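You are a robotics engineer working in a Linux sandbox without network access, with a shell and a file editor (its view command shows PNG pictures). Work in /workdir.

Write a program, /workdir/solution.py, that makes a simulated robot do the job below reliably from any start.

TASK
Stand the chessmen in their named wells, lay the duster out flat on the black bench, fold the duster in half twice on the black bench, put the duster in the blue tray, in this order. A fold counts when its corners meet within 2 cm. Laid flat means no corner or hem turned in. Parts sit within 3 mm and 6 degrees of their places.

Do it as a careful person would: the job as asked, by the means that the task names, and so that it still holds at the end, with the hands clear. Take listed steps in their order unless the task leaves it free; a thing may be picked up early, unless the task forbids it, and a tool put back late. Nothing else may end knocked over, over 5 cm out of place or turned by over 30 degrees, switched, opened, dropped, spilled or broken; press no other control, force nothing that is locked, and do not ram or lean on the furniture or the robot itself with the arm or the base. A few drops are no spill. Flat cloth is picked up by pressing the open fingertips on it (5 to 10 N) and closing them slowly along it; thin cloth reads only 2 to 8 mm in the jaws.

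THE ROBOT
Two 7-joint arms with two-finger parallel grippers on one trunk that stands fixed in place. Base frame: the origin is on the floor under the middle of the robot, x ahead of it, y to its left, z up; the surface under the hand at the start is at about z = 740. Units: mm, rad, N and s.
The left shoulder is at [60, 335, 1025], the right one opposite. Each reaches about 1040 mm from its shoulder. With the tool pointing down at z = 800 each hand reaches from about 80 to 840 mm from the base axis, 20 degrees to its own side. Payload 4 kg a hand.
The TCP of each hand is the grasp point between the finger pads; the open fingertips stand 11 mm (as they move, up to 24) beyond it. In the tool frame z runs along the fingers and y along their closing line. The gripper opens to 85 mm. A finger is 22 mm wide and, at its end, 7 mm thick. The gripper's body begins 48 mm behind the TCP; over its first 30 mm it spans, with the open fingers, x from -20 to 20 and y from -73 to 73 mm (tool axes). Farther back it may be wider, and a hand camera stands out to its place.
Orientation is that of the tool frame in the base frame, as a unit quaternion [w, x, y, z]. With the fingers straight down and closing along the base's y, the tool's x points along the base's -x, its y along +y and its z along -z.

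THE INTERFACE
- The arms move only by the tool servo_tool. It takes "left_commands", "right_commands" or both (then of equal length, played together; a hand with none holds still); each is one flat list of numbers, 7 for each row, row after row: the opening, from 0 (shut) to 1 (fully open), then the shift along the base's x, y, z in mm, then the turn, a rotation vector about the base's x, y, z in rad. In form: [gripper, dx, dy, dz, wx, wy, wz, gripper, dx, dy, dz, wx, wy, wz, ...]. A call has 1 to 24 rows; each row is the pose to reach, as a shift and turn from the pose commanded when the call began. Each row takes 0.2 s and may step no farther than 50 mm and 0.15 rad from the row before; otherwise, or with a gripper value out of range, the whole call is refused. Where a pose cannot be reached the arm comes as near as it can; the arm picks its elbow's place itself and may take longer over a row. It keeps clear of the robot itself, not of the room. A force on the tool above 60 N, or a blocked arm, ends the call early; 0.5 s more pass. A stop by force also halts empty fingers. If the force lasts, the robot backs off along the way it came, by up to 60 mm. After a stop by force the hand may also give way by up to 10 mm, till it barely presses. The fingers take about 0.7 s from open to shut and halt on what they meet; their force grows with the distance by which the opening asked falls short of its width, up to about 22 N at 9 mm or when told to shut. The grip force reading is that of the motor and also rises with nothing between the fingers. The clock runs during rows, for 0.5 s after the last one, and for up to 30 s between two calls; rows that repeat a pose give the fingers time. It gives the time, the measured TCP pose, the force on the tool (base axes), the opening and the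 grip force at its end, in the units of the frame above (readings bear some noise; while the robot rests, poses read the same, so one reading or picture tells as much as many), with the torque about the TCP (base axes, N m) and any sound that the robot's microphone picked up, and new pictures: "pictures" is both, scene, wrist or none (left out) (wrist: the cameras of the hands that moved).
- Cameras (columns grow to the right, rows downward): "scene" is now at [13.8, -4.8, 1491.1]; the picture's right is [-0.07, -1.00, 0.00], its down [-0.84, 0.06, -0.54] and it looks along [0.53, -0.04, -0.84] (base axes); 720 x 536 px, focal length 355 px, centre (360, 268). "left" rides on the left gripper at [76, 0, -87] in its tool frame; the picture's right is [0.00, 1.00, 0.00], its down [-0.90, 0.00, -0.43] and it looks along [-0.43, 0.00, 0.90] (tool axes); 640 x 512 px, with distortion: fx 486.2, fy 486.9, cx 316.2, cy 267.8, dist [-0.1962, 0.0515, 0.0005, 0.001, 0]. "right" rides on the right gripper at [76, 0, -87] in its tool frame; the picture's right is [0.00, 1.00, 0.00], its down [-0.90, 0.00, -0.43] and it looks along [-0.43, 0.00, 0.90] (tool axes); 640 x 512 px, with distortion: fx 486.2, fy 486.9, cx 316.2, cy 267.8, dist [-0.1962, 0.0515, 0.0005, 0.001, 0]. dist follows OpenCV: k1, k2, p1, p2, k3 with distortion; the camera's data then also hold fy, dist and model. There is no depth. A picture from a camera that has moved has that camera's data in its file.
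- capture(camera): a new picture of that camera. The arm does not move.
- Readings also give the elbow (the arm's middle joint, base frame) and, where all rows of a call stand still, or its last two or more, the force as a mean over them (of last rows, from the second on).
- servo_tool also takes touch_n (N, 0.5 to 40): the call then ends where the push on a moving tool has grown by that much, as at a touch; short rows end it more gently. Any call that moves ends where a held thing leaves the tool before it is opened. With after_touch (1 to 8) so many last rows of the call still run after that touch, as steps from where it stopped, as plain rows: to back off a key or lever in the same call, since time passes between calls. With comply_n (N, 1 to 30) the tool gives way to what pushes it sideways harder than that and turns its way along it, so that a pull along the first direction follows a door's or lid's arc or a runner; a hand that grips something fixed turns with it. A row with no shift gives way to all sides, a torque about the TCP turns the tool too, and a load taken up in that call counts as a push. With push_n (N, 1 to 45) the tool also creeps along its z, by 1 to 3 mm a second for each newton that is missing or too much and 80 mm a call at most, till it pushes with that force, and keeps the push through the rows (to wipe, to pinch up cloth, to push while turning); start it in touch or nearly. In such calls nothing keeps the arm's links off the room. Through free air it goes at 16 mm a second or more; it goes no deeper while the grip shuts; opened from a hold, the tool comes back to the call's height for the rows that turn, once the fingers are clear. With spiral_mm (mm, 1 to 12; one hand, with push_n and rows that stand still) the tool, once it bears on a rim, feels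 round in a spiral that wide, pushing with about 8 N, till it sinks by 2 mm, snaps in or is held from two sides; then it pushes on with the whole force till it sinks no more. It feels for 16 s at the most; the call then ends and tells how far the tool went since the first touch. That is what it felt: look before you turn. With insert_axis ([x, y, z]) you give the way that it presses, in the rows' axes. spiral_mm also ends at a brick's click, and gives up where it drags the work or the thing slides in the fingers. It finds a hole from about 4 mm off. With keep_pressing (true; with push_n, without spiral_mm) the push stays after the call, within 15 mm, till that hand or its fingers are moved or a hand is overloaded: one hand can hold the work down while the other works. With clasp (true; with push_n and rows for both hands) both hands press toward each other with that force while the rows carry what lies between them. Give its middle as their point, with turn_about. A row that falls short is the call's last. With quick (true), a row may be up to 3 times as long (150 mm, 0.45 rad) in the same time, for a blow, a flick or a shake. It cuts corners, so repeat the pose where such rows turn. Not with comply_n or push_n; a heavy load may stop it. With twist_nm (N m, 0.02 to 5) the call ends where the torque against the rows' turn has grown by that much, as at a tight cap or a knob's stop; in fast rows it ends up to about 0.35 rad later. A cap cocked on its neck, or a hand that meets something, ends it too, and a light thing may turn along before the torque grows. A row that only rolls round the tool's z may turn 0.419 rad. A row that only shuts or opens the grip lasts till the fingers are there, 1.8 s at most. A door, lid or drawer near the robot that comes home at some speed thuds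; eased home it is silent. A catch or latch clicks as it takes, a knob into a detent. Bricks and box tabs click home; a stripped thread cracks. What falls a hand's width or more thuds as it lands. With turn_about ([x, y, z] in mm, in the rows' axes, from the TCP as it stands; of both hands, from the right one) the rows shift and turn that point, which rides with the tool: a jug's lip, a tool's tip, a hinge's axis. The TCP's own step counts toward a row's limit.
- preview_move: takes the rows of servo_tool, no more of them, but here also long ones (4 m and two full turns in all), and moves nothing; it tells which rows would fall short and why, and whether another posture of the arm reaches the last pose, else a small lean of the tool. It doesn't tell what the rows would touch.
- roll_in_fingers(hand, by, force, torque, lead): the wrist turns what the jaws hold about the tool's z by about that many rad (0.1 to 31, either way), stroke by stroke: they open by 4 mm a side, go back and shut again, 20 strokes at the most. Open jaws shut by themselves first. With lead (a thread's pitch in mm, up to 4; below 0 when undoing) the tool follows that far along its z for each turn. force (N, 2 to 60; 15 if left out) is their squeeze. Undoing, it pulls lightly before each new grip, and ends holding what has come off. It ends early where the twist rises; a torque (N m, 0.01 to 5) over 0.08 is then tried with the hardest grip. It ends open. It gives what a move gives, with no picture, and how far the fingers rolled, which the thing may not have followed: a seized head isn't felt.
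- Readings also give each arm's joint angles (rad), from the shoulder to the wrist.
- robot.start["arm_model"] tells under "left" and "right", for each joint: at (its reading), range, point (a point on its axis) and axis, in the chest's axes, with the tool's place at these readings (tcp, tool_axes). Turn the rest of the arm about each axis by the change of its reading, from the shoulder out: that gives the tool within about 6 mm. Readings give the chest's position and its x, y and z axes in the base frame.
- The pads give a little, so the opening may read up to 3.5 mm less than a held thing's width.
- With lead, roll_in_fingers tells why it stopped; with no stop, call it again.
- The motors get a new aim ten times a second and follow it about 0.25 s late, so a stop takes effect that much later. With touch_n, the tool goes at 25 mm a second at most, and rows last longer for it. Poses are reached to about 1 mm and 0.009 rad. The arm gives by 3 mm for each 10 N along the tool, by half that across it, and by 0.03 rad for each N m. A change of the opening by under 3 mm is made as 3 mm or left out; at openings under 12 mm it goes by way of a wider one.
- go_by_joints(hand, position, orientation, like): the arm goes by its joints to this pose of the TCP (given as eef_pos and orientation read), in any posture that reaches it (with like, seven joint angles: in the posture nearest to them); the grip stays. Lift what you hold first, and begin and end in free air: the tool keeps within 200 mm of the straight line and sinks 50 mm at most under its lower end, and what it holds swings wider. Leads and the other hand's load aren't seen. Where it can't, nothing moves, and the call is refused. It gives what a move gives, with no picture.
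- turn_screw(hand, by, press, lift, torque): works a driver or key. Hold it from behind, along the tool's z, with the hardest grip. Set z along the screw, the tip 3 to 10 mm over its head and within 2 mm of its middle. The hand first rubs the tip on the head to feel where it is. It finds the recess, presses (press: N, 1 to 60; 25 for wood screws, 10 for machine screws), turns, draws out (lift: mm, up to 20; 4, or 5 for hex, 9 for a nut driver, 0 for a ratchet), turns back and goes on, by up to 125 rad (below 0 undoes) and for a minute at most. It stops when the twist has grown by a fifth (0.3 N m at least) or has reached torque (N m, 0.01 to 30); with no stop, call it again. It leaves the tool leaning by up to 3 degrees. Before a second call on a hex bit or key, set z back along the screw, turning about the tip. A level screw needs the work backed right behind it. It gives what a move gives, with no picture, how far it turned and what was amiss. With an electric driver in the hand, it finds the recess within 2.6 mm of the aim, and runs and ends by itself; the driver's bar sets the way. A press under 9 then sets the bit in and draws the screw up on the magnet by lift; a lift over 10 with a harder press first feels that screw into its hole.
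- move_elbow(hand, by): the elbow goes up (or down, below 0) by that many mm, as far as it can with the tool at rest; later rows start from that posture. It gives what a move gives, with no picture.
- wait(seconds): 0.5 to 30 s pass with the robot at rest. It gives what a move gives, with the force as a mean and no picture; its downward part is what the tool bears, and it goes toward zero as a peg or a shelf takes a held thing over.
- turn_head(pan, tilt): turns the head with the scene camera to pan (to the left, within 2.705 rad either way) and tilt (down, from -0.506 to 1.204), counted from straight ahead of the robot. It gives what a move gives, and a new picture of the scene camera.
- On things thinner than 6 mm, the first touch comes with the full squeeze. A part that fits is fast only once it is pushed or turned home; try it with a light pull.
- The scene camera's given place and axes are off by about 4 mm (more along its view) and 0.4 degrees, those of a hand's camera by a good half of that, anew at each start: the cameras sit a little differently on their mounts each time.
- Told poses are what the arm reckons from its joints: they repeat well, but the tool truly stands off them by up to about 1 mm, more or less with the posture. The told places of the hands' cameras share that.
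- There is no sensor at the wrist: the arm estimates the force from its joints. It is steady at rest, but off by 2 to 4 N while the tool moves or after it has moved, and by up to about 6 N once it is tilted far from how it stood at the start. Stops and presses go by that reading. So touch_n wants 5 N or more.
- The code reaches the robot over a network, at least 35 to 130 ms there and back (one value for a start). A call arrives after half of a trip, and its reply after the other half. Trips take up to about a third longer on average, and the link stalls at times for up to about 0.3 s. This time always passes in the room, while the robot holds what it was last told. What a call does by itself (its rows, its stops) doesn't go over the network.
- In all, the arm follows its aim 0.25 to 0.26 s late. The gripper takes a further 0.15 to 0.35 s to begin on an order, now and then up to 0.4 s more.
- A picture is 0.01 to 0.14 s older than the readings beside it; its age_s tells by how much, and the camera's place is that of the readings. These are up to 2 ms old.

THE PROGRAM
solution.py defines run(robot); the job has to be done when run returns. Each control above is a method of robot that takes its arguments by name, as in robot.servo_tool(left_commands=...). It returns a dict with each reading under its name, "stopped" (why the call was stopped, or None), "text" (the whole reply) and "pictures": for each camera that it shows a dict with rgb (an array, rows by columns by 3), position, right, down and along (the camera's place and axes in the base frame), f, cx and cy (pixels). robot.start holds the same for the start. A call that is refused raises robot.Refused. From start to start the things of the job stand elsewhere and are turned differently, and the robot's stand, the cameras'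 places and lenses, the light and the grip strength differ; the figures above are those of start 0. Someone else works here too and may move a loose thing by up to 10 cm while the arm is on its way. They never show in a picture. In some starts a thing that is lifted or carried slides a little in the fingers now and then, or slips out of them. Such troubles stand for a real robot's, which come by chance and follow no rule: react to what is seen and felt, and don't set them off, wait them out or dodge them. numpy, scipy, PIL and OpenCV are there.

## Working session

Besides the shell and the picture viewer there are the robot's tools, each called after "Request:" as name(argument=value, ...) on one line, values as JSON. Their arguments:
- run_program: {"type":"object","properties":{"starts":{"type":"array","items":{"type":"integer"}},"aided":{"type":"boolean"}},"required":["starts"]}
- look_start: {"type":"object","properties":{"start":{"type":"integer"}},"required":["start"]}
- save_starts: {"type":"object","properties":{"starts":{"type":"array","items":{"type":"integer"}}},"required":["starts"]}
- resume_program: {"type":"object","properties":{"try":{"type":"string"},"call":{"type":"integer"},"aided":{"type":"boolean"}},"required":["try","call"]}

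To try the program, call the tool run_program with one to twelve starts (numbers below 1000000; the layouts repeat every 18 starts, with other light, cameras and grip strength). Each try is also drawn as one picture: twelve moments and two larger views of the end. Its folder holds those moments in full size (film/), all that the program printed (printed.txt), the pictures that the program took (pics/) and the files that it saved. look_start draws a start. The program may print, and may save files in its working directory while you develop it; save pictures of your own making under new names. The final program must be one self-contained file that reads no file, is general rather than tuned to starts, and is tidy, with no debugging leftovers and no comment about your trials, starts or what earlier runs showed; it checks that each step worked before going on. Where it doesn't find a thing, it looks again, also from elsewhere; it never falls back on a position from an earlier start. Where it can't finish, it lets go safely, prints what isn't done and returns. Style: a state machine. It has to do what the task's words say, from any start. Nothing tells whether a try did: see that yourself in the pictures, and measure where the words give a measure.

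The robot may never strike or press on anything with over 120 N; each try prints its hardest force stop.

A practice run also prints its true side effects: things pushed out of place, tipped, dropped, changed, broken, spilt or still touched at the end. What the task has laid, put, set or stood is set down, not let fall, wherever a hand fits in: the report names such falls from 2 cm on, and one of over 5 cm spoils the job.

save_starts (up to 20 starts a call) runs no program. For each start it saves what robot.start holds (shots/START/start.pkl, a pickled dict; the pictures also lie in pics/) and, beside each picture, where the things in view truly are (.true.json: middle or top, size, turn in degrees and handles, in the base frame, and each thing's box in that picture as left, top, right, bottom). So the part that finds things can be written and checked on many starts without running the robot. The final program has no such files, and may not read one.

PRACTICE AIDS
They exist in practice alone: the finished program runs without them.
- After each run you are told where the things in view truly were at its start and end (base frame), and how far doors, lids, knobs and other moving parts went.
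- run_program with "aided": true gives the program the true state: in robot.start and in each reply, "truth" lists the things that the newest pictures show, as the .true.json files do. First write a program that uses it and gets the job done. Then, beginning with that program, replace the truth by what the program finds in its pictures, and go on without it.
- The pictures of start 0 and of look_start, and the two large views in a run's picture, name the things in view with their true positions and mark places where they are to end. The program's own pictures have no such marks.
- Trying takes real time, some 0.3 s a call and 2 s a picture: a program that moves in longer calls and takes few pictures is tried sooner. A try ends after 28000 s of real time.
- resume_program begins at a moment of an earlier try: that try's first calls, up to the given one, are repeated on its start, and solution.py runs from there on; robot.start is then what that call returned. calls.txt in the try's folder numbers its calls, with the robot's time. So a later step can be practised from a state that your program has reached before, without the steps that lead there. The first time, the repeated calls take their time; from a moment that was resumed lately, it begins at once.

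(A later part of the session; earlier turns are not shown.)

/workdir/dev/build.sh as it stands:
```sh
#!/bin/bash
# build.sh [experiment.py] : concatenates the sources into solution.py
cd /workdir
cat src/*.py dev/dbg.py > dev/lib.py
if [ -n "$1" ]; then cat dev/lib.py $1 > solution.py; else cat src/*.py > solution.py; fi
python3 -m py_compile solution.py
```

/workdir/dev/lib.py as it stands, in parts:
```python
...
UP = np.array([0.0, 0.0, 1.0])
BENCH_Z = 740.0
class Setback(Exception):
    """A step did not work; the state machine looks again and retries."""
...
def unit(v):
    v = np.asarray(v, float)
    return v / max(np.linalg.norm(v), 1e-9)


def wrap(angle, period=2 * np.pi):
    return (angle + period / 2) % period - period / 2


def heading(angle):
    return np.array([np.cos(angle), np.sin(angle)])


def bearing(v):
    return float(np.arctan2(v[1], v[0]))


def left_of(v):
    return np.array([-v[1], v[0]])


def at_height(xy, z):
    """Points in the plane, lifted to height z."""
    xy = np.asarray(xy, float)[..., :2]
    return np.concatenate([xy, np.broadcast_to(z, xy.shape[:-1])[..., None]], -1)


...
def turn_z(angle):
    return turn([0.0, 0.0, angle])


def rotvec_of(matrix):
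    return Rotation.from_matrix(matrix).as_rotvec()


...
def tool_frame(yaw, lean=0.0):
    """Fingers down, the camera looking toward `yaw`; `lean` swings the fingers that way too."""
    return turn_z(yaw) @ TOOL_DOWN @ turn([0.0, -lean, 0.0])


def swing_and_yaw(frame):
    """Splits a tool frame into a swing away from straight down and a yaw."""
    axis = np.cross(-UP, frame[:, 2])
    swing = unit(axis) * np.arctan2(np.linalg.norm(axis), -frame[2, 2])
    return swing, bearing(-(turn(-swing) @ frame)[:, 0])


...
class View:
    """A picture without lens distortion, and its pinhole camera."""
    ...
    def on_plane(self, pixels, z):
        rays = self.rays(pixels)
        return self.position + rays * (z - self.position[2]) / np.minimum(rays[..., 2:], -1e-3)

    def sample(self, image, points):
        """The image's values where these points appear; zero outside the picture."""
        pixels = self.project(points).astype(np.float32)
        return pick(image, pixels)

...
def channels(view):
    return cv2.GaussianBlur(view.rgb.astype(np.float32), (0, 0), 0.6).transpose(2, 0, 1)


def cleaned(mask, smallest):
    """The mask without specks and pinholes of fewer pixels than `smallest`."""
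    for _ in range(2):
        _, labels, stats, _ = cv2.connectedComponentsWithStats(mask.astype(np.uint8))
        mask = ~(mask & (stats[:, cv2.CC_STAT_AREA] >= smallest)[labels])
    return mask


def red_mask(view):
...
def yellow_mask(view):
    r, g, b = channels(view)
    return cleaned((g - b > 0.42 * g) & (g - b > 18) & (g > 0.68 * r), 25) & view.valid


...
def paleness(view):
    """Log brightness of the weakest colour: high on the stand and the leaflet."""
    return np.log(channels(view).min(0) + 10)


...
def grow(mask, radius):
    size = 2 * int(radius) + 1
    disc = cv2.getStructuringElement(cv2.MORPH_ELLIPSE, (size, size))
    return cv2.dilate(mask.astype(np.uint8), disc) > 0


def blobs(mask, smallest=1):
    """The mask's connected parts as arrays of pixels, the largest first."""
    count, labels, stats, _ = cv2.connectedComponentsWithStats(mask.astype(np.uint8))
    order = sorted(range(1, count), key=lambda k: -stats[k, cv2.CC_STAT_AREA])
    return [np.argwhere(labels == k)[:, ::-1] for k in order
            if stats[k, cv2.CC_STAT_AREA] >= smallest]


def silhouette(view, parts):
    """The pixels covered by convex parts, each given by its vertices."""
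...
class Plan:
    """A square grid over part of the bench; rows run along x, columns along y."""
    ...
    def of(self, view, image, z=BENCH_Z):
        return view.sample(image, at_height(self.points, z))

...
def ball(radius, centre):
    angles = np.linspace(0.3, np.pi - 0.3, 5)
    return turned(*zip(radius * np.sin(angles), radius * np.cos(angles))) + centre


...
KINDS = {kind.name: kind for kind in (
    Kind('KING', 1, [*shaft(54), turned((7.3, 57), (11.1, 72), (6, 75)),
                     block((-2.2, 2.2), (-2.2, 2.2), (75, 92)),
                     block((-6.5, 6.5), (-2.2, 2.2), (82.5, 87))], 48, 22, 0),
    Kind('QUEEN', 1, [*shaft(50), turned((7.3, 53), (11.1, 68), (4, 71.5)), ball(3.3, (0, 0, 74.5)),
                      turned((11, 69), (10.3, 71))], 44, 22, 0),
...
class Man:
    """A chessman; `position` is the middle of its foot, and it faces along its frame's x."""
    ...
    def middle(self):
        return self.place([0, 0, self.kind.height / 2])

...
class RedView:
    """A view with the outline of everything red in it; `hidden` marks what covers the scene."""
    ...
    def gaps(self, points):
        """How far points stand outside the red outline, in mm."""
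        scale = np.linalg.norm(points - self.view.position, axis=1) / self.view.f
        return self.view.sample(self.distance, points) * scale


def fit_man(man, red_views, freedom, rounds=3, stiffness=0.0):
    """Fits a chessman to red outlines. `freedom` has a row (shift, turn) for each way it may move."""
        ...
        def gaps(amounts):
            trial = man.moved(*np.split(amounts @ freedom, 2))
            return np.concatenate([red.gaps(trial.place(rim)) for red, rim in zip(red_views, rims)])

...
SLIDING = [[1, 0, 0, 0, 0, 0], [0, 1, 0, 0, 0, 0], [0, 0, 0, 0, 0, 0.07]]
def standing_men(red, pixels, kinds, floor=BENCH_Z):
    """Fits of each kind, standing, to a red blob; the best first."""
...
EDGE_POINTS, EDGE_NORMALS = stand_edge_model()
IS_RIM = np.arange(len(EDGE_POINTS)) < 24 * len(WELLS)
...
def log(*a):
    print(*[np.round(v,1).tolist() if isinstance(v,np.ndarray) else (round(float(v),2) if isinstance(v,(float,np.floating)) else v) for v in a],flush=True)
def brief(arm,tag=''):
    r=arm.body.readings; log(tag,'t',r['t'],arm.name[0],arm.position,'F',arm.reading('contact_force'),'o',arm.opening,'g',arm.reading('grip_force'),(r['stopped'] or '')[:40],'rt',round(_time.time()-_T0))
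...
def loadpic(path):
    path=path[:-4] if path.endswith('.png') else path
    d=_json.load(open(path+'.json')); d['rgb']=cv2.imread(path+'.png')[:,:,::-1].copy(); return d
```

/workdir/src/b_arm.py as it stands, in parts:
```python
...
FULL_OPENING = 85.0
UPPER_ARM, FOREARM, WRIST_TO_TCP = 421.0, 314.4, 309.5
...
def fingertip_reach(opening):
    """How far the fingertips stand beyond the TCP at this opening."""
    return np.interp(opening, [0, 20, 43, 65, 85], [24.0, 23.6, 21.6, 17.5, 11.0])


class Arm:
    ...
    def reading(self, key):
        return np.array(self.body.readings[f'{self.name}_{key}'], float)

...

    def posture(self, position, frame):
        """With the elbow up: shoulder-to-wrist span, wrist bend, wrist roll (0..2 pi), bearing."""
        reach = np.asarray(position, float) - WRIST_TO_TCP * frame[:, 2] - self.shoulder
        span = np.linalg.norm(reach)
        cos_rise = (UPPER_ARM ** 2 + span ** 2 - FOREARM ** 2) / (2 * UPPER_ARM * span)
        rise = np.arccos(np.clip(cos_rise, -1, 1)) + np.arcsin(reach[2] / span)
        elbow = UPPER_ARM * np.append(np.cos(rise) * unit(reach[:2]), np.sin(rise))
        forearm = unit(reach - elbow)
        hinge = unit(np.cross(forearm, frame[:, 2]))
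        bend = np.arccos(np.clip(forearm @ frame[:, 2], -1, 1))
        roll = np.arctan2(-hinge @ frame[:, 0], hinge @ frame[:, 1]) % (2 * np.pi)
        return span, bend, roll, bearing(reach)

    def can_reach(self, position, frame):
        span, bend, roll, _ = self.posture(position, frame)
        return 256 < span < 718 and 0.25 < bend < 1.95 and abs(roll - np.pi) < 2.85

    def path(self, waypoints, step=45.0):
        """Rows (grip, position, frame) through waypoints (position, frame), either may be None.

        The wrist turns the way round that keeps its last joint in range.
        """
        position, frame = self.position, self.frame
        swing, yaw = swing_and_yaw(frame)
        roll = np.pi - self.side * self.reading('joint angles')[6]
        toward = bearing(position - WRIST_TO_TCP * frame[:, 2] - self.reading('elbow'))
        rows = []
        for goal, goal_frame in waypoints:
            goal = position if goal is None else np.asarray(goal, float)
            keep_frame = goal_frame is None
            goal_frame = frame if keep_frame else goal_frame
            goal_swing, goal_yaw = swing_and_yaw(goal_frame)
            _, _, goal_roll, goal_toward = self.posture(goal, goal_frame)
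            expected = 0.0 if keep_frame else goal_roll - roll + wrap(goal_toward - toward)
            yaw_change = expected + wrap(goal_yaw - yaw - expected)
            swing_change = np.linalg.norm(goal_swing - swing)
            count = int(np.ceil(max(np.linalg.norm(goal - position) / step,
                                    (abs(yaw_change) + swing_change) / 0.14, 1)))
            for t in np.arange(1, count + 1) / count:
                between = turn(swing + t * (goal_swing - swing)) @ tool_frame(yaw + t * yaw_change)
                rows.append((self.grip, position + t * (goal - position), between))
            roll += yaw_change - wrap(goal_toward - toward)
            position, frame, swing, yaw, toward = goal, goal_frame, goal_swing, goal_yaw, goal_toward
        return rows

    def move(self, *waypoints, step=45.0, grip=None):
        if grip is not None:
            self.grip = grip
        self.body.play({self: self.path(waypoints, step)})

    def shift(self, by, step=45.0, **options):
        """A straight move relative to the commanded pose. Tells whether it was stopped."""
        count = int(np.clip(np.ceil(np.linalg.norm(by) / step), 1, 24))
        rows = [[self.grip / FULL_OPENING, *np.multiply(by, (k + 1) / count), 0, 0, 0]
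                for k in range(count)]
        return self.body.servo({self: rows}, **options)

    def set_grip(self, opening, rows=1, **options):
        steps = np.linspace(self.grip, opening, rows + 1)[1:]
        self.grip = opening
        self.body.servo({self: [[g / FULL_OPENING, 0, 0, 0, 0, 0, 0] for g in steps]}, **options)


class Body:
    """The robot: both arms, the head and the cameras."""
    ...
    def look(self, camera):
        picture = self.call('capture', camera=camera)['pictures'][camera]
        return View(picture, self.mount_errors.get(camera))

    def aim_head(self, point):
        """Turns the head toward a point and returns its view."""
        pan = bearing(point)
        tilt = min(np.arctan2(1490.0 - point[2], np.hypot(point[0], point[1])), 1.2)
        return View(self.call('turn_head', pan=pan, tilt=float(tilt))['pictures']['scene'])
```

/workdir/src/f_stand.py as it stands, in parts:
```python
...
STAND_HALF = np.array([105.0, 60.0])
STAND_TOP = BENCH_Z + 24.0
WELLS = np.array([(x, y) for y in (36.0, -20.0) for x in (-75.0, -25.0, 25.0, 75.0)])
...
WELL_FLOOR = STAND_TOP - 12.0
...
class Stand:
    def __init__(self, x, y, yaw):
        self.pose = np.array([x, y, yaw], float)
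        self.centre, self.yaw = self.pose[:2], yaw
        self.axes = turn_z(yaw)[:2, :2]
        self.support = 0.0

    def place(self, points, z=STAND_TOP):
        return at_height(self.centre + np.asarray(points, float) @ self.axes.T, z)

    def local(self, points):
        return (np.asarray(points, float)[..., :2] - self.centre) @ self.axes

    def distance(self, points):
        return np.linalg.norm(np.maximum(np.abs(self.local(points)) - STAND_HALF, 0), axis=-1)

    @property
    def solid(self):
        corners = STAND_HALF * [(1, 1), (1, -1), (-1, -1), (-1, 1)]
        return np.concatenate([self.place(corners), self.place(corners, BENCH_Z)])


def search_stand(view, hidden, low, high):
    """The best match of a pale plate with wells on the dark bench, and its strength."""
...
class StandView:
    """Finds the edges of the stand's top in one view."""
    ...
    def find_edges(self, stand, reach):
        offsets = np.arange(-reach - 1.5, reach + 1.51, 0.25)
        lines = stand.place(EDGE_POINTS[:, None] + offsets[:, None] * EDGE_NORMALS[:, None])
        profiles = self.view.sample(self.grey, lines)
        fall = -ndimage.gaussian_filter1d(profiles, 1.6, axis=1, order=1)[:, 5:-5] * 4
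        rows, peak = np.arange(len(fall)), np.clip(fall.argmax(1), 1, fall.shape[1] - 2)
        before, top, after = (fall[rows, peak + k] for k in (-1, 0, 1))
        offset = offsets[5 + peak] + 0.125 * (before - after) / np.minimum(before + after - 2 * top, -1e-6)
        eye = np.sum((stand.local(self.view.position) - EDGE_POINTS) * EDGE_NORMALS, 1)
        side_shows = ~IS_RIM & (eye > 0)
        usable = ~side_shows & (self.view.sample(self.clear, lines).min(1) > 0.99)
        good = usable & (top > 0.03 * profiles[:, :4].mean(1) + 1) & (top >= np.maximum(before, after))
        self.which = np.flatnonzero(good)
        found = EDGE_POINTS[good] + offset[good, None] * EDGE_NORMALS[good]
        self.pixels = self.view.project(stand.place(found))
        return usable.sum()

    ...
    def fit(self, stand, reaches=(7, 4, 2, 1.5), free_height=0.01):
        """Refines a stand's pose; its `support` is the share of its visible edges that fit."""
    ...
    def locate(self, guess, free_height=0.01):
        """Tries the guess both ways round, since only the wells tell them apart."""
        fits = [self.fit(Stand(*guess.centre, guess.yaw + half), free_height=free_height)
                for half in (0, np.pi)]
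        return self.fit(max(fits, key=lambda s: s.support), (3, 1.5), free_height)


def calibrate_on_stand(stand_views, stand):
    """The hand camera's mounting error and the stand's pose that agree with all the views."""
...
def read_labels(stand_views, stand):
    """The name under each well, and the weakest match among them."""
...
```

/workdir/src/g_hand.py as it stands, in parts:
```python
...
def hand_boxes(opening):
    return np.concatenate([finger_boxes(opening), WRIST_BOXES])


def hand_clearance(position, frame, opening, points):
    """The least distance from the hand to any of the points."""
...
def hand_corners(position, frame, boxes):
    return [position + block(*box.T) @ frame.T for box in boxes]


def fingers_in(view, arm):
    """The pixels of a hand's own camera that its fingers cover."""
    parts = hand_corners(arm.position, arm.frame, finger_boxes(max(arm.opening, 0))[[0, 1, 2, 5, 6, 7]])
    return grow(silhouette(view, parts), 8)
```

View /workdir/pics/m.png

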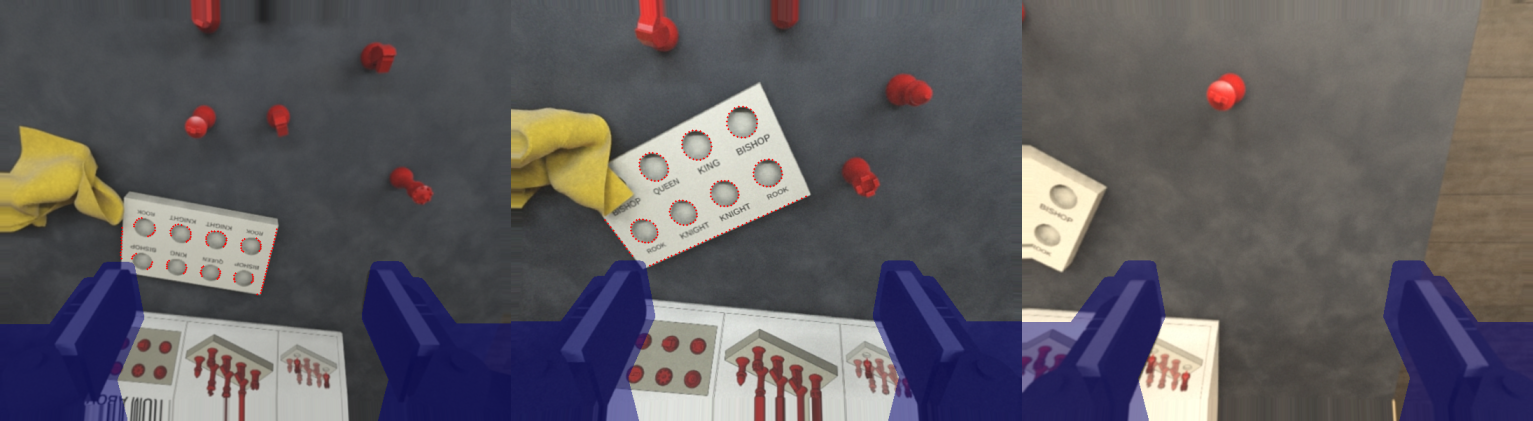

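```bash
cd /workdir && sed -i 's/top > 0.03 \* profiles\[:, :4\].mean(1) + 1/top > 0.012 * profiles[:, :4].mean(1) + 1/' src/f_stand.py && cat >> src/g_hand.py <<'E'

def robot_in(view, body):
    """The pixels of the head camera that the arms cover."""
    parts = []
    for arm in body.arms:
        joints = [arm.shoulder - 170 * UP, arm.shoulder, arm.reading('elbow'),
                  arm.position - WRIST_TO_TCP * arm.frame[:, 2]]
        for a, b in zip(joints, joints[1:]):
            parts += [ball(62, a + t * (b - a)) for t in np.linspace(0, 1, 12)]
        parts += hand_corners(arm.position, arm.frame, hand_boxes(arm.opening))
    ahead = [part for part in parts if ((part - view.position) @ view.axes[:, 2]).min() > 10]
    return grow(silhouette(view, ahead), 3)


# ---------------------------------------------------------------- the other things on the bench

LEAFLET_WIDTH, LEAFLET_DEPTH, LEAFLET_HEIGHT = 420.0, 195.0, 265.0
BENCH_PLAN = Plan((150, -860), (1150, 860), 4.0)


def white_mask(view, hidden):
    """Bright, nearly colourless pixels."""
    colours, pale = channels(view), paleness(view)
    under = view.sample(pale, at_height(BENCH_PLAN.points[40:130, 110:320], BENCH_Z))
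    return (pale > np.median(under) + 0.45) & (colours.min(0) > 0.68 * colours.max(0)) & ~hidden


class Leaflet:
    """The tent card at the back of the bench, given by the ends of its front foot."""

    def __init__(self, right_end, left_end):
        along = unit(left_end - right_end)
        spare = max(LEAFLET_WIDTH - np.linalg.norm(left_end - right_end), 0) + 5
        start, back = right_end - spare * along, -left_of(along)
        length = np.linalg.norm(left_end - right_end) + 2 * spare
        u, v = np.meshgrid(np.linspace(0, length, 36), np.linspace(0, LEAFLET_DEPTH, 41))
        rise = LEAFLET_HEIGHT * (1 - np.abs(2 * v / LEAFLET_DEPTH - 1))
        sheet = at_height(start + u[..., None] * along + v[..., None] * back, BENCH_Z + rise)
        self.points = sheet.reshape(-1, 3)
        self.solid = sheet[::20, ::35].reshape(-1, 3)


def find_leaflet(view, hidden):
    """Finds the straight front foot of the largest white thing."""
    white = cleaned(white_mask(view, hidden), 40)
    face = BENCH_PLAN.of(view, white) > 0.5
    face = cv2.morphologyEx(face.astype(np.uint8), cv2.MORPH_CLOSE, np.ones((5, 5))) > 0
    face[:75] = False
    found = blobs(face, 1500)
    if not found:
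        return None
    columns = np.unique(found[0][:, 0])
    foot = BENCH_PLAN.places([(c, found[0][found[0][:, 0] == c, 1].min()) for c in columns])
    lines = [np.abs((foot - a) @ left_of(unit(b - a))) < 5
             for a, b in itertools.combinations(foot[::5], 2) if abs(bearing(b - a) - np.pi / 2) < 0.8]
    if not lines:
        return None
    on_line = foot[max(lines, key=np.sum)]
    return Leaflet(on_line[0], on_line[-1])


def red_spots(view, mask):
    """Rough places of the red things in a mask; a long blob gives one for each end."""
    spots = []
    for pixels in blobs(mask, 12):
        places = view.on_plane(pixels, BENCH_Z + 25)[:, :2]
        area = len(pixels) * (np.linalg.norm(view.on_plane(pixels[0], BENCH_Z) - view.position) / view.f) ** 2
        if area > 250 and 150 < places[:, 0].mean() < 900 and abs(places[:, 1].mean()) < 800:
            spots.append(places.mean(0))
    return spots

E
cat > src/k_chessjob.py <<'E'

# ---------------------------------------------------------------- the job

CAMERA_IN_TOOL = np.array([76.0, 0.0, -87.0])
PAD_HALF_LENGTH = 19.0
LEANS = np.radians([0, 10, -10, 20, -20, 30, -30])


def surface_points(man):
    """Points about 6 mm apart that enclose a chessman."""
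    ring = heading(np.arange(10) * np.pi / 5).T
    levels = np.append(np.arange(0, man.kind.height, 6.0), man.kind.height)
    points = []
    for z in levels:
        near = man.kind.points[np.abs(man.kind.points[:, 2] - z) < 4]
        radius = np.hypot(near[:, 0], near[:, 1]).max() if len(near) else 10.0
        points.append(at_height(radius * ring, z))
    return man.place(np.concatenate(points))


def grasp_pose(kind, foot, yaw, lean):
    """The hand's pose for holding a standing chessman by its head."""
    frame = tool_frame(yaw, lean)
    pad_middle = foot + (kind.tip_height + PAD_HALF_LENGTH) * UP
    return pad_middle - (fingertip_reach(kind.width) - PAD_HALF_LENGTH) * frame[:, 2], frame


class Workplace:
    """What is known about the bench, and safe ways over it."""

    def __init__(self, robot):
        self.body = Body(robot)
        self.left, self.right = self.body.arms
        self.stand = self.leaflet = None
        self.loose = []    # chessmen on the bench
        self.seated = {}   # chessmen by well
        self.spots = []    # red things not yet looked at closely

    def seated_man(self, well):
        man = self.seated[well]
        return Man(man.kind, self.stand.place(WELLS[well], WELL_FLOOR), turn_z(self.stand.yaw) @ man.frame)

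    @property
    def men(self):
        return self.loose + [self.seated_man(well) for well in self.seated]

    def obstacles(self, but=None):
        """Points on everything that the hands must keep clear of."""
        points = [surface_points(man) for man in self.men if man is not but]
        for spot in self.spots:
            points += [surface_points(Man(KINDS['KING'], at_height(spot, BENCH_Z), np.eye(3)))]
        if self.stand:
            points.append(self.stand.place(Plan(-STAND_HALF, STAND_HALF + 1, 10).points.reshape(-1, 2)))
        if self.leaflet:
            points.append(self.leaflet.points)
        return np.concatenate(points) if points else np.zeros((0, 3))

    def travel(self, arm, goal, frame, load=None, but=None, step=45.0):
        """Goes up, over and down to a pose, at the lowest height that is clear.

        `load` holds points of what is carried, in the tool frame.
        """
        goal, start, points = np.asarray(goal, float), arm.position, self.obstacles(but)
        outward = unit((start + goal)[:2] / 2 - arm.shoulder[:2])

        def safe(position, row_frame):
            span = arm.posture(position, row_frame)[0]
            if not 250 < span < 728 or hand_clearance(position, row_frame, arm.grip, points) < 14:
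                return False
            if load is None:
                return True
            carried = position + load @ row_frame.T
            near = points[np.linalg.norm(points - carried.mean(0), axis=1) < 80]
            return not len(near) or np.linalg.norm(near[:, None] - carried, axis=2).min() > 14

        lowest = min(start[2], goal[2])
        for rise, bow in itertools.product(np.arange(0, 330, 20), (0, 70)):
            height = lowest + rise
            first, last = at_height(start, max(height, start[2])), at_height(goal, max(height, goal[2]))
            across = [(last, frame)]
            if bow:
                across.insert(0, ((first + last) / 2 + at_height(bow * outward, 0), None))
            if all(safe(*row[1:]) for row in arm.path(across, 25.0, start=first)):
                ends = [(first, None)] if first[2] > start[2] + 1 else []
                return arm.move(*ends, *across, *([(goal, frame)] if last[2] > goal[2] + 1 else []), step=step)
        raise Setback(f'no clear way for the {arm.name} hand')

    def park(self, *arms):
        """Takes the hands out of the head camera's view of the bench."""
        for arm in arms or self.body.arms:
            place = np.array([380.0, 560.0 if arm is self.left else -480.0, 1060.0])
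            if np.linalg.norm(arm.position - place) > 20:
                self.travel(arm, place, tool_frame(arm.side * np.pi / 2))

    def look_poses(self, arm, target, distance, slant, yaws):
        """Hand poses from which its camera sees the target `slant` off the vertical."""
        points, poses = self.obstacles(), []
        for yaw in yaws:
            frame = tool_frame(yaw, max(slant - 0.42, 0))
            eye = target + distance * at_height(-np.sin(slant) * heading(yaw), np.cos(slant))
            position = eye - frame @ CAMERA_IN_TOOL
            if arm.can_reach(position, frame) and hand_clearance(position, frame, arm.grip, points) > 18:
                poses.append((yaw, position, frame))
        return poses

    def effort(self, arm, position, frame):
        """A measure of how far the wrist must turn for a pose, and of how near its limit it gets."""
        roll = arm.posture(position, frame)[2]
        return abs(roll - arm.roll) + 4 * max(abs(roll - np.pi) - 2.3, 0)


class Chess(Workplace):
    """States that stand the chessmen in their wells. The left hand does this work."""

    def __init__(self, robot):
        super().__init__(robot)
        self.labels = None
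        self.man = self.well = self.grasp = self.held = None

    def survey(self):
        """Looks over the bench with the head camera."""
        self.park()
        view = self.body.aim_head((480, 170, BENCH_Z))
        hidden = robot_in(view, self.body)
        stand, strength = search_stand(view, hidden, (250, -350), (850, 700))
        if strength < 0.3:
            raise Setback('the stand is not to be seen')
        if not self.stand or np.linalg.norm(stand.centre - self.stand.centre) > 25:
            half_turns = np.round((self.stand.yaw - stand.yaw) / np.pi) if self.stand else 0
            self.stand = Stand(*stand.centre, stand.yaw + np.pi * half_turns)
        self.leaflet = find_leaflet(view, hidden | grow(silhouette(view, [stand.solid]), 3)) or self.leaflet
        red = red_mask(view) & ~hidden
        if self.leaflet:
            red &= ~silhouette(view, [self.leaflet.solid]) | ~grow(white_mask(view, hidden), 3)
            red &= ~ndimage.binary_erosion(silhouette(view, [self.leaflet.solid]), iterations=8)
        self.loose = [man for man in self.loose
                      if grow(red, 3)[silhouette(view, man.parts) & ~hidden].mean() > 0.7]
        self.spots = red_spots(view, red & ~self.known_red(view, 4))
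        log('survey',self.stand.pose,'spots',np.array(self.spots),'leaflet',self.leaflet and self.leaflet.solid[:2,:2]) #DBG
        return self.calibrate if self.labels is None else self.identify

    def known_red(self, view, margin):
        return grow(silhouette(view, [part for man in self.men for part in man.parts]), margin)

    def stand_view(self):
        view = self.body.look('left')
        return StandView(view, fingers_in(view, self.left))

    def calibrate(self):
        """Measures the stand and the hand camera's mounting from all round, and reads the labels."""
        arm, stand, views = self.left, self.stand, []
        arm.set_grip(FULL_OPENING)
        self.body.mount_errors.pop('left', None)
        base = bearing(stand.centre - arm.shoulder[:2])
        for roll, distance in ((0.8, 270), (2.35, 240), (3.9, 270), (5.45, 240)):
            yaws = base + roll + np.array([0, 0.3, -0.3, 0.6, -0.6])
            poses = self.look_poses(arm, stand.place((0, 0)), distance, 0.36, yaws)
            if not poses:
                continue
            self.travel(arm, *poses[0][1:])
            seen = self.stand_view()
            guess, _ = search_stand(seen.view, ~seen.clear, stand.centre - 120, stand.centre + 120)
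            found = seen.locate(guess, free_height=3)
            log('calib view',found.pose[:2],np.degrees(found.yaw),found.support) #DBG
            if found.support > 0.6:
                if np.linalg.norm(found.centre - stand.centre) > 12:
                    views = []
                self.stand = stand = found
                views.append(seen)
        if len(views) < 3:
            raise Setback('the stand could not be measured')
        error, stand, gap = calibrate_on_stand(views, stand)
        labels, match = read_labels(views, stand)
        log('calib',np.round(error[:3],2).tolist(),np.degrees(error[3:]).round(2).tolist(),stand.pose[:2],np.degrees(stand.yaw),'gap',gap,labels,match) #DBG
        if gap > 0.8 or match < 0.15:
            raise Setback('the stand could not be read')
        self.body.mount_errors['left'], self.stand, self.labels = error, stand, labels
        return self.identify

    def red_view(self):
        view = self.body.look('left')
        return RedView(view, fingers_in(view, self.left) | yellow_mask(view))

    def identify(self):
        """Looks at a red thing from the side to tell which chessman it is."""
        if not self.spots:
            return self.choose
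        arm = self.left
        spot = min(self.spots, key=lambda s: np.linalg.norm(s - arm.position[:2]))
        others = [s for s in self.spots if s is not spot] + [man.position[:2] for man in self.men]

        def crowding(yaw):
            offsets = (np.reshape(others, (-1, 2)) - spot) @ turn_z(yaw)[:2, :2]
            return np.sum((np.abs(offsets[:, 0]) < 115) * np.maximum(42 - np.abs(offsets[:, 1]), 0))

        poses = self.look_poses(arm, at_height(spot, BENCH_Z + 30), 260, 0.8, np.arange(24) * np.pi / 12)
        for _ in range(3):
            if not poses:
                break
            yaw, position, frame = min(poses, key=lambda p: crowding(p[0]) + 3 * self.effort(arm, *p[1:]))
            poses = [p for p in poses if abs(wrap(p[0] - yaw)) > 0.7]
            self.travel(arm, position, frame)
            self.recognise(self.red_view())
            if not any(s is spot for s in self.spots):
                return self.identify
        self.spots = [s for s in self.spots if s is not spot]
        return self.identify

    def recognise(self, red):
        """Adds the chessmen that this view shows beyond doubt."""
        view = red.view
        known = self.known_red(view, 3)
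        for pixels in blobs(red.mask, 300):
            rows = pixels[:, 1], pixels[:, 0]
            place = view.on_plane(pixels.mean(0), BENCH_Z + 25)
            offset = place - view.position
            if (known[rows].mean() > 0.3 or not red.clear[rows].all() or np.linalg.norm(offset) > 380
                    or np.hypot(*offset[:2]) < -0.7 * offset[2]):
                continue
            fits = standing_men(red, pixels, KINDS.values())
            best, rival = fits[0], next(man for man in fits if man.kind is not fits[0].kind)
            explained = grow(silhouette(view, best.parts), 3)[rows].mean()
            log('  fit',best.kind.name,best.position[:2],np.degrees(best.facing),best.misfit,rival.kind.name,rival.misfit,explained) #DBG
            if best.misfit < 0.45 and rival.misfit > 1.4 * best.misfit and explained > 0.97:
                best.sighting = red
                self.loose.append(best)
                self.spots = [s for s in self.spots if np.linalg.norm(s - best.middle[:2]) > 35]

    def choose(self):
        """Picks the next chessman, in the leaflet's order, with its well and the way to hold it."""
        free = [well for well in range(len(WELLS)) if well not in self.seated]
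        if not free:
            return self.inspect
        options = []
        for man, well in itertools.product(self.loose, free):
            rank = list(KINDS).index(man.kind.name)
            if self.labels[well] == man.kind.name and not any(o[0] < rank for o in options):
                plan = self.plan_transfer(man, well)
                if plan:
                    options.append((rank, plan[0], man, well, plan[1]))
        if not options:
            raise Setback('no chessman that is still wanted can be taken')
        _, cost, self.man, self.well, self.grasp = min(options, key=lambda o: o[:2])
        log('choose',self.man.kind.name,self.man.position[:2],'well',self.well,np.degrees(np.array(self.grasp)),cost) #DBG
        return self.take

    def grasp_cost(self, kind, foot, yaw, lean, opening, points):
        position, frame = grasp_pose(kind, foot, yaw, lean)
        if not all(self.left.can_reach(position + rise * UP, frame) for rise in (0, 110)):
            return np.inf
        gap = hand_clearance(position, frame, opening, points)
        roll = self.left.posture(position, frame)[2]
        return np.inf if gap < 2.5 else 40 / min(gap, 16) + 2 * max(abs(roll - np.pi) - 2.2, 0)

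    def plan_transfer(self, man, well):
        """The cheapest (cost, (yaw to take it, lean, yaw to set it)), or None."""
        kind, points = man.kind, self.obstacles(but=man)
        seat = self.stand.place(WELLS[well], WELL_FLOOR)
        offsets = np.arange(2) * np.pi if kind.name == 'KNIGHT' else np.arange(24) * np.pi / 12
        best = (np.inf, None)
        for lean in LEANS:
            if best[0] < 5 + 12 * abs(lean):
                break
            takes = [self.grasp_cost(kind, man.position, man.facing + o, lean, kind.width + 14, points)
                     for o in offsets]
            sets = [self.grasp_cost(kind, seat, self.stand.yaw + o, lean, kind.width + 9, points)
                    for o in offsets]
            for (a, take), (b, put) in itertools.product(zip(offsets, takes), zip(offsets, sets)):
                if kind.facets and abs(wrap(a - b, 2 * np.pi / kind.facets)) > 0.01:
                    continue
                twist = abs(wrap(man.facing + a - self.stand.yaw - b))
                cost = take + put + 12 * abs(lean) + 0.3 * twist
                if cost < best[0]:
                    best = (cost, (a, lean, b))
        return best if best[1] else None

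    def take(self):
        """Closes in on the chessman with a look at each stage, grips it and lifts it."""
        arm, man, (offset, lean, _) = self.left, self.man, self.grasp
        kind = man.kind
        arm.grip = FULL_OPENING
        for rise in (110, kind.height - kind.tip_height + 12):
            position, frame = grasp_pose(kind, man.position, man.facing + offset, lean)
            if rise > 100:
                self.travel(arm, position + rise * UP, frame)
            else:
                arm.move((position + rise * UP, frame), grip=kind.width + 14)
            red = self.red_view()
            seen = fit_man(man, [red], SLIDING[:3 if kind.facets else 2])
            log('  hover',seen.position[:2],np.degrees(seen.facing),seen.misfit) #DBG
            if seen.misfit > 0.9 or np.linalg.norm(seen.position - man.position) > 5:
                self.loose.remove(man)
                self.spots.append(man.position[:2])
                raise Setback(f'the {kind.name.lower()} is not where it was')
            man.position, man.frame = seen.position, seen.frame
        position, frame = grasp_pose(kind, man.position, man.facing + offset, lean)
        arm.move((position + rise * UP, frame))
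        if arm.shift(-rise * UP, step=8, touch_n=9):
            raise Setback('the hand met something on the way down')
        arm.set_grip(kind.width + 3)
        arm.set_grip(0)
        brief(arm,'  gripped') #DBG
        self.loose.remove(man)
        if not -4.5 < arm.opening - kind.width < 3:
            raise Setback(f'the {kind.name.lower()} is not in the fingers')
        if kind.facets:
            man.frame = turn_z(swing_and_yaw(arm.frame)[1] - offset)
        man = fit_man(man, [self.red_view()], SLIDING[:2])
        self.hold(man)
        log('  standing in grip',self.held.position,man.misfit) #DBG
        arm.shift(30 * UP, step=15)
        return self.carry

    def hold(self, man):
        """Notes a chessman's pose in the tool frame."""
        arm = self.left
        self.held = Man(man.kind, (man.position - arm.position) @ arm.frame, arm.frame.T @ man.frame)

    def in_hand(self):
        arm, held = self.left, self.held
        return Man(held.kind, arm.position + arm.frame @ held.position, arm.frame @ held.frame)

    def check_hold(self, red):
        """Measures how the chessman now sits in the fingers."""
        arm, man = self.left, self.in_hand()
        x, y, z = arm.frame.T
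        pivot = arm.position + 8 * z - man.position
        freedom = [[*x, 0, 0, 0], [*y, 0, 0, 0], [*z, 0, 0, 0],
                   [*np.cross(pivot, 0.02 * y), *0.02 * y], [*np.cross(pivot, 0.02 * x), *0.02 * x]]
        seen = fit_man(man, [red], freedom, rounds=4, stiffness=[3, 10, 1, 1, 5])
        log('  in hand',(seen.position-man.position)@arm.frame,np.degrees(rotvec_of(seen.frame@man.frame.T)@arm.frame),seen.misfit,'o',arm.opening) #DBG
        return seen

    def carry(self):
        """Brings the chessman over its well and lines it up by sight."""
        arm, (_, lean, offset) = self.left, self.grasp
        self.check_hold(self.red_view())
        frame = tool_frame(self.stand.yaw + offset, lean)
        load = surface_points(self.held)
        for gap in (45, 5):
            foot = self.stand.place(WELLS[self.well], STAND_TOP + gap)
            if gap > 10:
                self.travel(arm, foot - frame @ self.held.position, frame, load, step=35)
            else:
                arm.move((foot - frame @ self.held.position, frame), step=20)
            red = self.red_view()
            self.check_hold(red)
            stand = StandView(red.view, ~red.clear).fit(self.stand, (4, 2, 1.5))
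            log('  stand',stand.pose[:2],np.degrees(stand.yaw),stand.support) #DBG
            if stand.support < 0.5:
                raise Setback('the stand is not where it was')
            self.stand = stand
        return self.seat

    def seat(self):
        """Lowers the chessman into its well, lets go and looks at the result."""
        arm, kind = self.left, self.held.kind
        for _ in range(3):
            miss = self.stand.place(WELLS[self.well], 0) - at_height(self.in_hand().position, 0)
            log('  miss',np.round(miss,2).tolist()) #DBG
            if np.linalg.norm(miss) < 0.35:
                break
            arm.shift(miss)
        arm.shift((WELL_FLOOR - 4 - self.in_hand().position[2]) * UP, step=3, touch_n=7)
        brief(arm,'  down'); log('  foot',self.in_hand().position,self.stand.place(WELLS[self.well])) #DBG
        if self.in_hand().position[2] > STAND_TOP - 5:
            raise Setback('the chessman did not go into its well')
        arm.set_grip(kind.width + 9)
        self.seated[self.well] = Man(kind, np.zeros(3), np.eye(3))
        self.held = None
        arm.shift((kind.height - kind.tip_height + 50) * UP, step=20)
        seen = fit_man(self.seated_man(self.well), [self.red_view()], SLIDING)
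        log('  seated',self.stand.local(seen.position)-WELLS[self.well],np.degrees(wrap(seen.facing-self.stand.yaw)),seen.misfit,'t',self.body.readings['t'],'rt',_time.time()-_T0) #DBG
        return self.choose

    def inspect(self):
        self.park()
        return None

E
python3 - <<'E'
import re
p='/workdir/src/b_arm.py'; s=open(p).read()
s=s.replace("""    def posture(self""","""    @property
    def roll(self):
        return np.pi - self.side * self.reading('joint angles')[6]

    def posture(self""")
s=s.replace("def path(self, waypoints, step=45.0):","def path(self, waypoints, step=45.0, start=None):")
s=s.replace("""        position, frame = self.position, self.frame
        swing, yaw = swing_and_yaw(frame)
        roll = np.pi - self.side * self.reading('joint angles')[6]
""","""        position, frame, roll = self.position if start is None else start, self.frame, self.roll
        swing, yaw = swing_and_yaw(frame)
""")
open(p,'w').write(s)
E
cat > dev/e.py <<'E'
def run(robot):
    job=Chess(robot); state=job.survey
    while state:
        state=state()
E
dev/build.sh dev/e.py
```

```text
(no output)
```

Request:
run_program(starts=[2], aided=true)

```text
start 2: the program crashed; ended at 28 s after 13 calls; force stops 0; side effects: none; picture: runs/009_start2/film.png
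truly, at the start (base frame, mm): cream show stand middle [536.0, 348.0, 752.0], turned -153.0 degrees; red bishop middle [384.0, 375.0, 771.0], turned -88.0 degrees; red queen middle [285.0, 439.0, 779.0], turned -148.0 degrees; red king middle [308.0, 561.0, 786.0], turned -20.0 degrees; red bishop middle [270.0, 332.0, 771.0], turned 26.0 degrees; red rook middle [381.0, 543.0, 766.0], turned 86.0 degrees; red knight middle [494.0, 529.0, 769.0], turned -169.0 degrees; red knight middle [326.0, 343.0, 769.0], turned 58.0 degrees; red rook middle [386.0, 286.0, 766.0], turned -3.0 degrees; duster middle [566.0, 137.0, 760.0], its own corners [[603.0, 106.0, 741.0], [564.0, 43.0, 741.0], [525.0, 126.0, 773.0], [602.0, 208.0, 741.0]], 22% lying open; tray top [440.0, -280.0, 744.0], turned -90.0 degrees; leaflet middle [841.0, 344.0, 873.0], turned -87.0 degrees; blue tray middle [440.0, -280.0, 751.0], turned -90.0 degrees
truly, at the end (base frame, mm): cream show stand middle [536.0, 348.0, 752.0], turned -153.0 degrees; red bishop middle [384.0, 375.0, 771.0], turned -88.0 degrees; red queen middle [285.0, 439.0, 779.0], turned -148.0 degrees; red bishop middle [270.0, 332.0, 771.0], turned 26.0 degrees; red knight middle [494.0, 529.0, 769.0], turned -169.0 degrees; red knight middle [326.0, 343.0, 769.0], turned 58.0 degrees; red rook middle [386.0, 286.0, 766.0], turned -3.0 degrees; duster middle [566.0, 137.0, 760.0], its own corners [[603.0, 106.0, 741.0], [564.0, 43.0, 741.0], [525.0, 126.0, 773.0], [602.0, 208.0, 741.0]], 22% lying open; tray top [440.0, -280.0, 744.0], turned -90.0 degrees; leaflet middle [841.0, 344.0, 873.0], turned -87.0 degrees; blue tray middle [440.0, -280.0, 751.0], turned -90.0 degrees
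survey [537.0, 357.0, 0.5] spots [[314.9, 585.0], [287.3, 456.1], [381.7, 555.0], [268.2, 339.7], [386.1, 294.6], [324.1, 350.0], [495.0, 539.4], [383.5, 383.1]] leaflet [[770.3, 135.0], [745.7, 569.0]]
calib view [532.6, 347.3] 207.47 0.6
calib view [537.5, 345.3] 207.54 0.45
calib view [539.5, 350.0] 207.5 0.57
calib view [534.9, 352.2] 207.54 0.36
Traceback (most recent call last):
  File "solution.py", line 1244, in run
    state=state()
  File "solution.py", line 1014, in calibrate
    raise Setback('the stand could not be measured')
<run_path>.Setback: the stand could not be measured
```

```bash
cd /workdir && python3 - <<'E'
import sys,glob; sys.path.insert(0,'dev')
from lib import *
np.set_printoptions(precision=2,suppress=True,linewidth=200)
for f,g in [(x,(536,348,np.radians(207.5))) for x in sorted(glob.glob('runs/009_start2/pics/*left.png'))[1:]]+[('runs/003_start0/pics/011_left',(578,133,np.radians(-101.3))),('shots/17/pics/000_left',(558,264,np.radians(64)))]:
    v=View(loadpic(f)); sv=StandView(v,~v.valid); st=sv.fit(Stand(*g),free_height=3)
    r=least_squares(lambda p: sv.gaps(Stand(*p[:3]),STAND_TOP+p[3]),[*st.pose,0],loss='soft_l1'); G=r.fun
    print(f[-12:],'dz',r.x[3].round(1),'rim bias',np.median(G[IS_RIM[sv.which]]).round(2),'sd',G[IS_RIM[sv.which]].std().round(2),'outline',np.median(G[~IS_RIM[sv.which]]).round(2),len(G))
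    if '004' in f or '005' in f or '006' in f:
        a=np.arange(-112,112,.25); b=np.arange(66,-66,-.25); im=v.sample(v.rgb,Stand(*r.x[:3]).place(np.stack(np.meshgrid(a,b),-1),STAND_TOP+r.x[3]))[:,:,::-1].astype(np.uint8).copy()
        for p in EDGE_POINTS: cv2.circle(im,(int((p[0]+112)*4),int((66-p[1])*4)),1,(0,0,255),-1)
        cv2.imwrite('pics/m.png',im)
E
```

```text
008_left.png dz 4.9 rim bias 0.03 sd 0.23 outline 0.08 186
011_left.png dz 4.6 rim bias 0.03 sd 0.32 outline nan 125
013_left.png dz 4.0 rim bias 0.05 sd 0.59 outline 0.09 185
016_left.png dz 4.4 rim bias 0.08 sd 0.37 outline nan 102
ics/011_left dz -4.2 rim bias 0.07 sd 0.09 outline 0.03 152
ics/000_left dz -0.3 rim bias -0.0 sd 0.17 outline 0.07 279
numpy/_core/fromnumeric.py:3860: RuntimeWarning: Mean of empty slice.
  return _methods._mean(a, axis=axis, dtype=dtype,
numpy/_core/_methods.py:144: RuntimeWarning: invalid value encountered in scalar divide
  ret = ret.dtype.type(ret / rcount)
```

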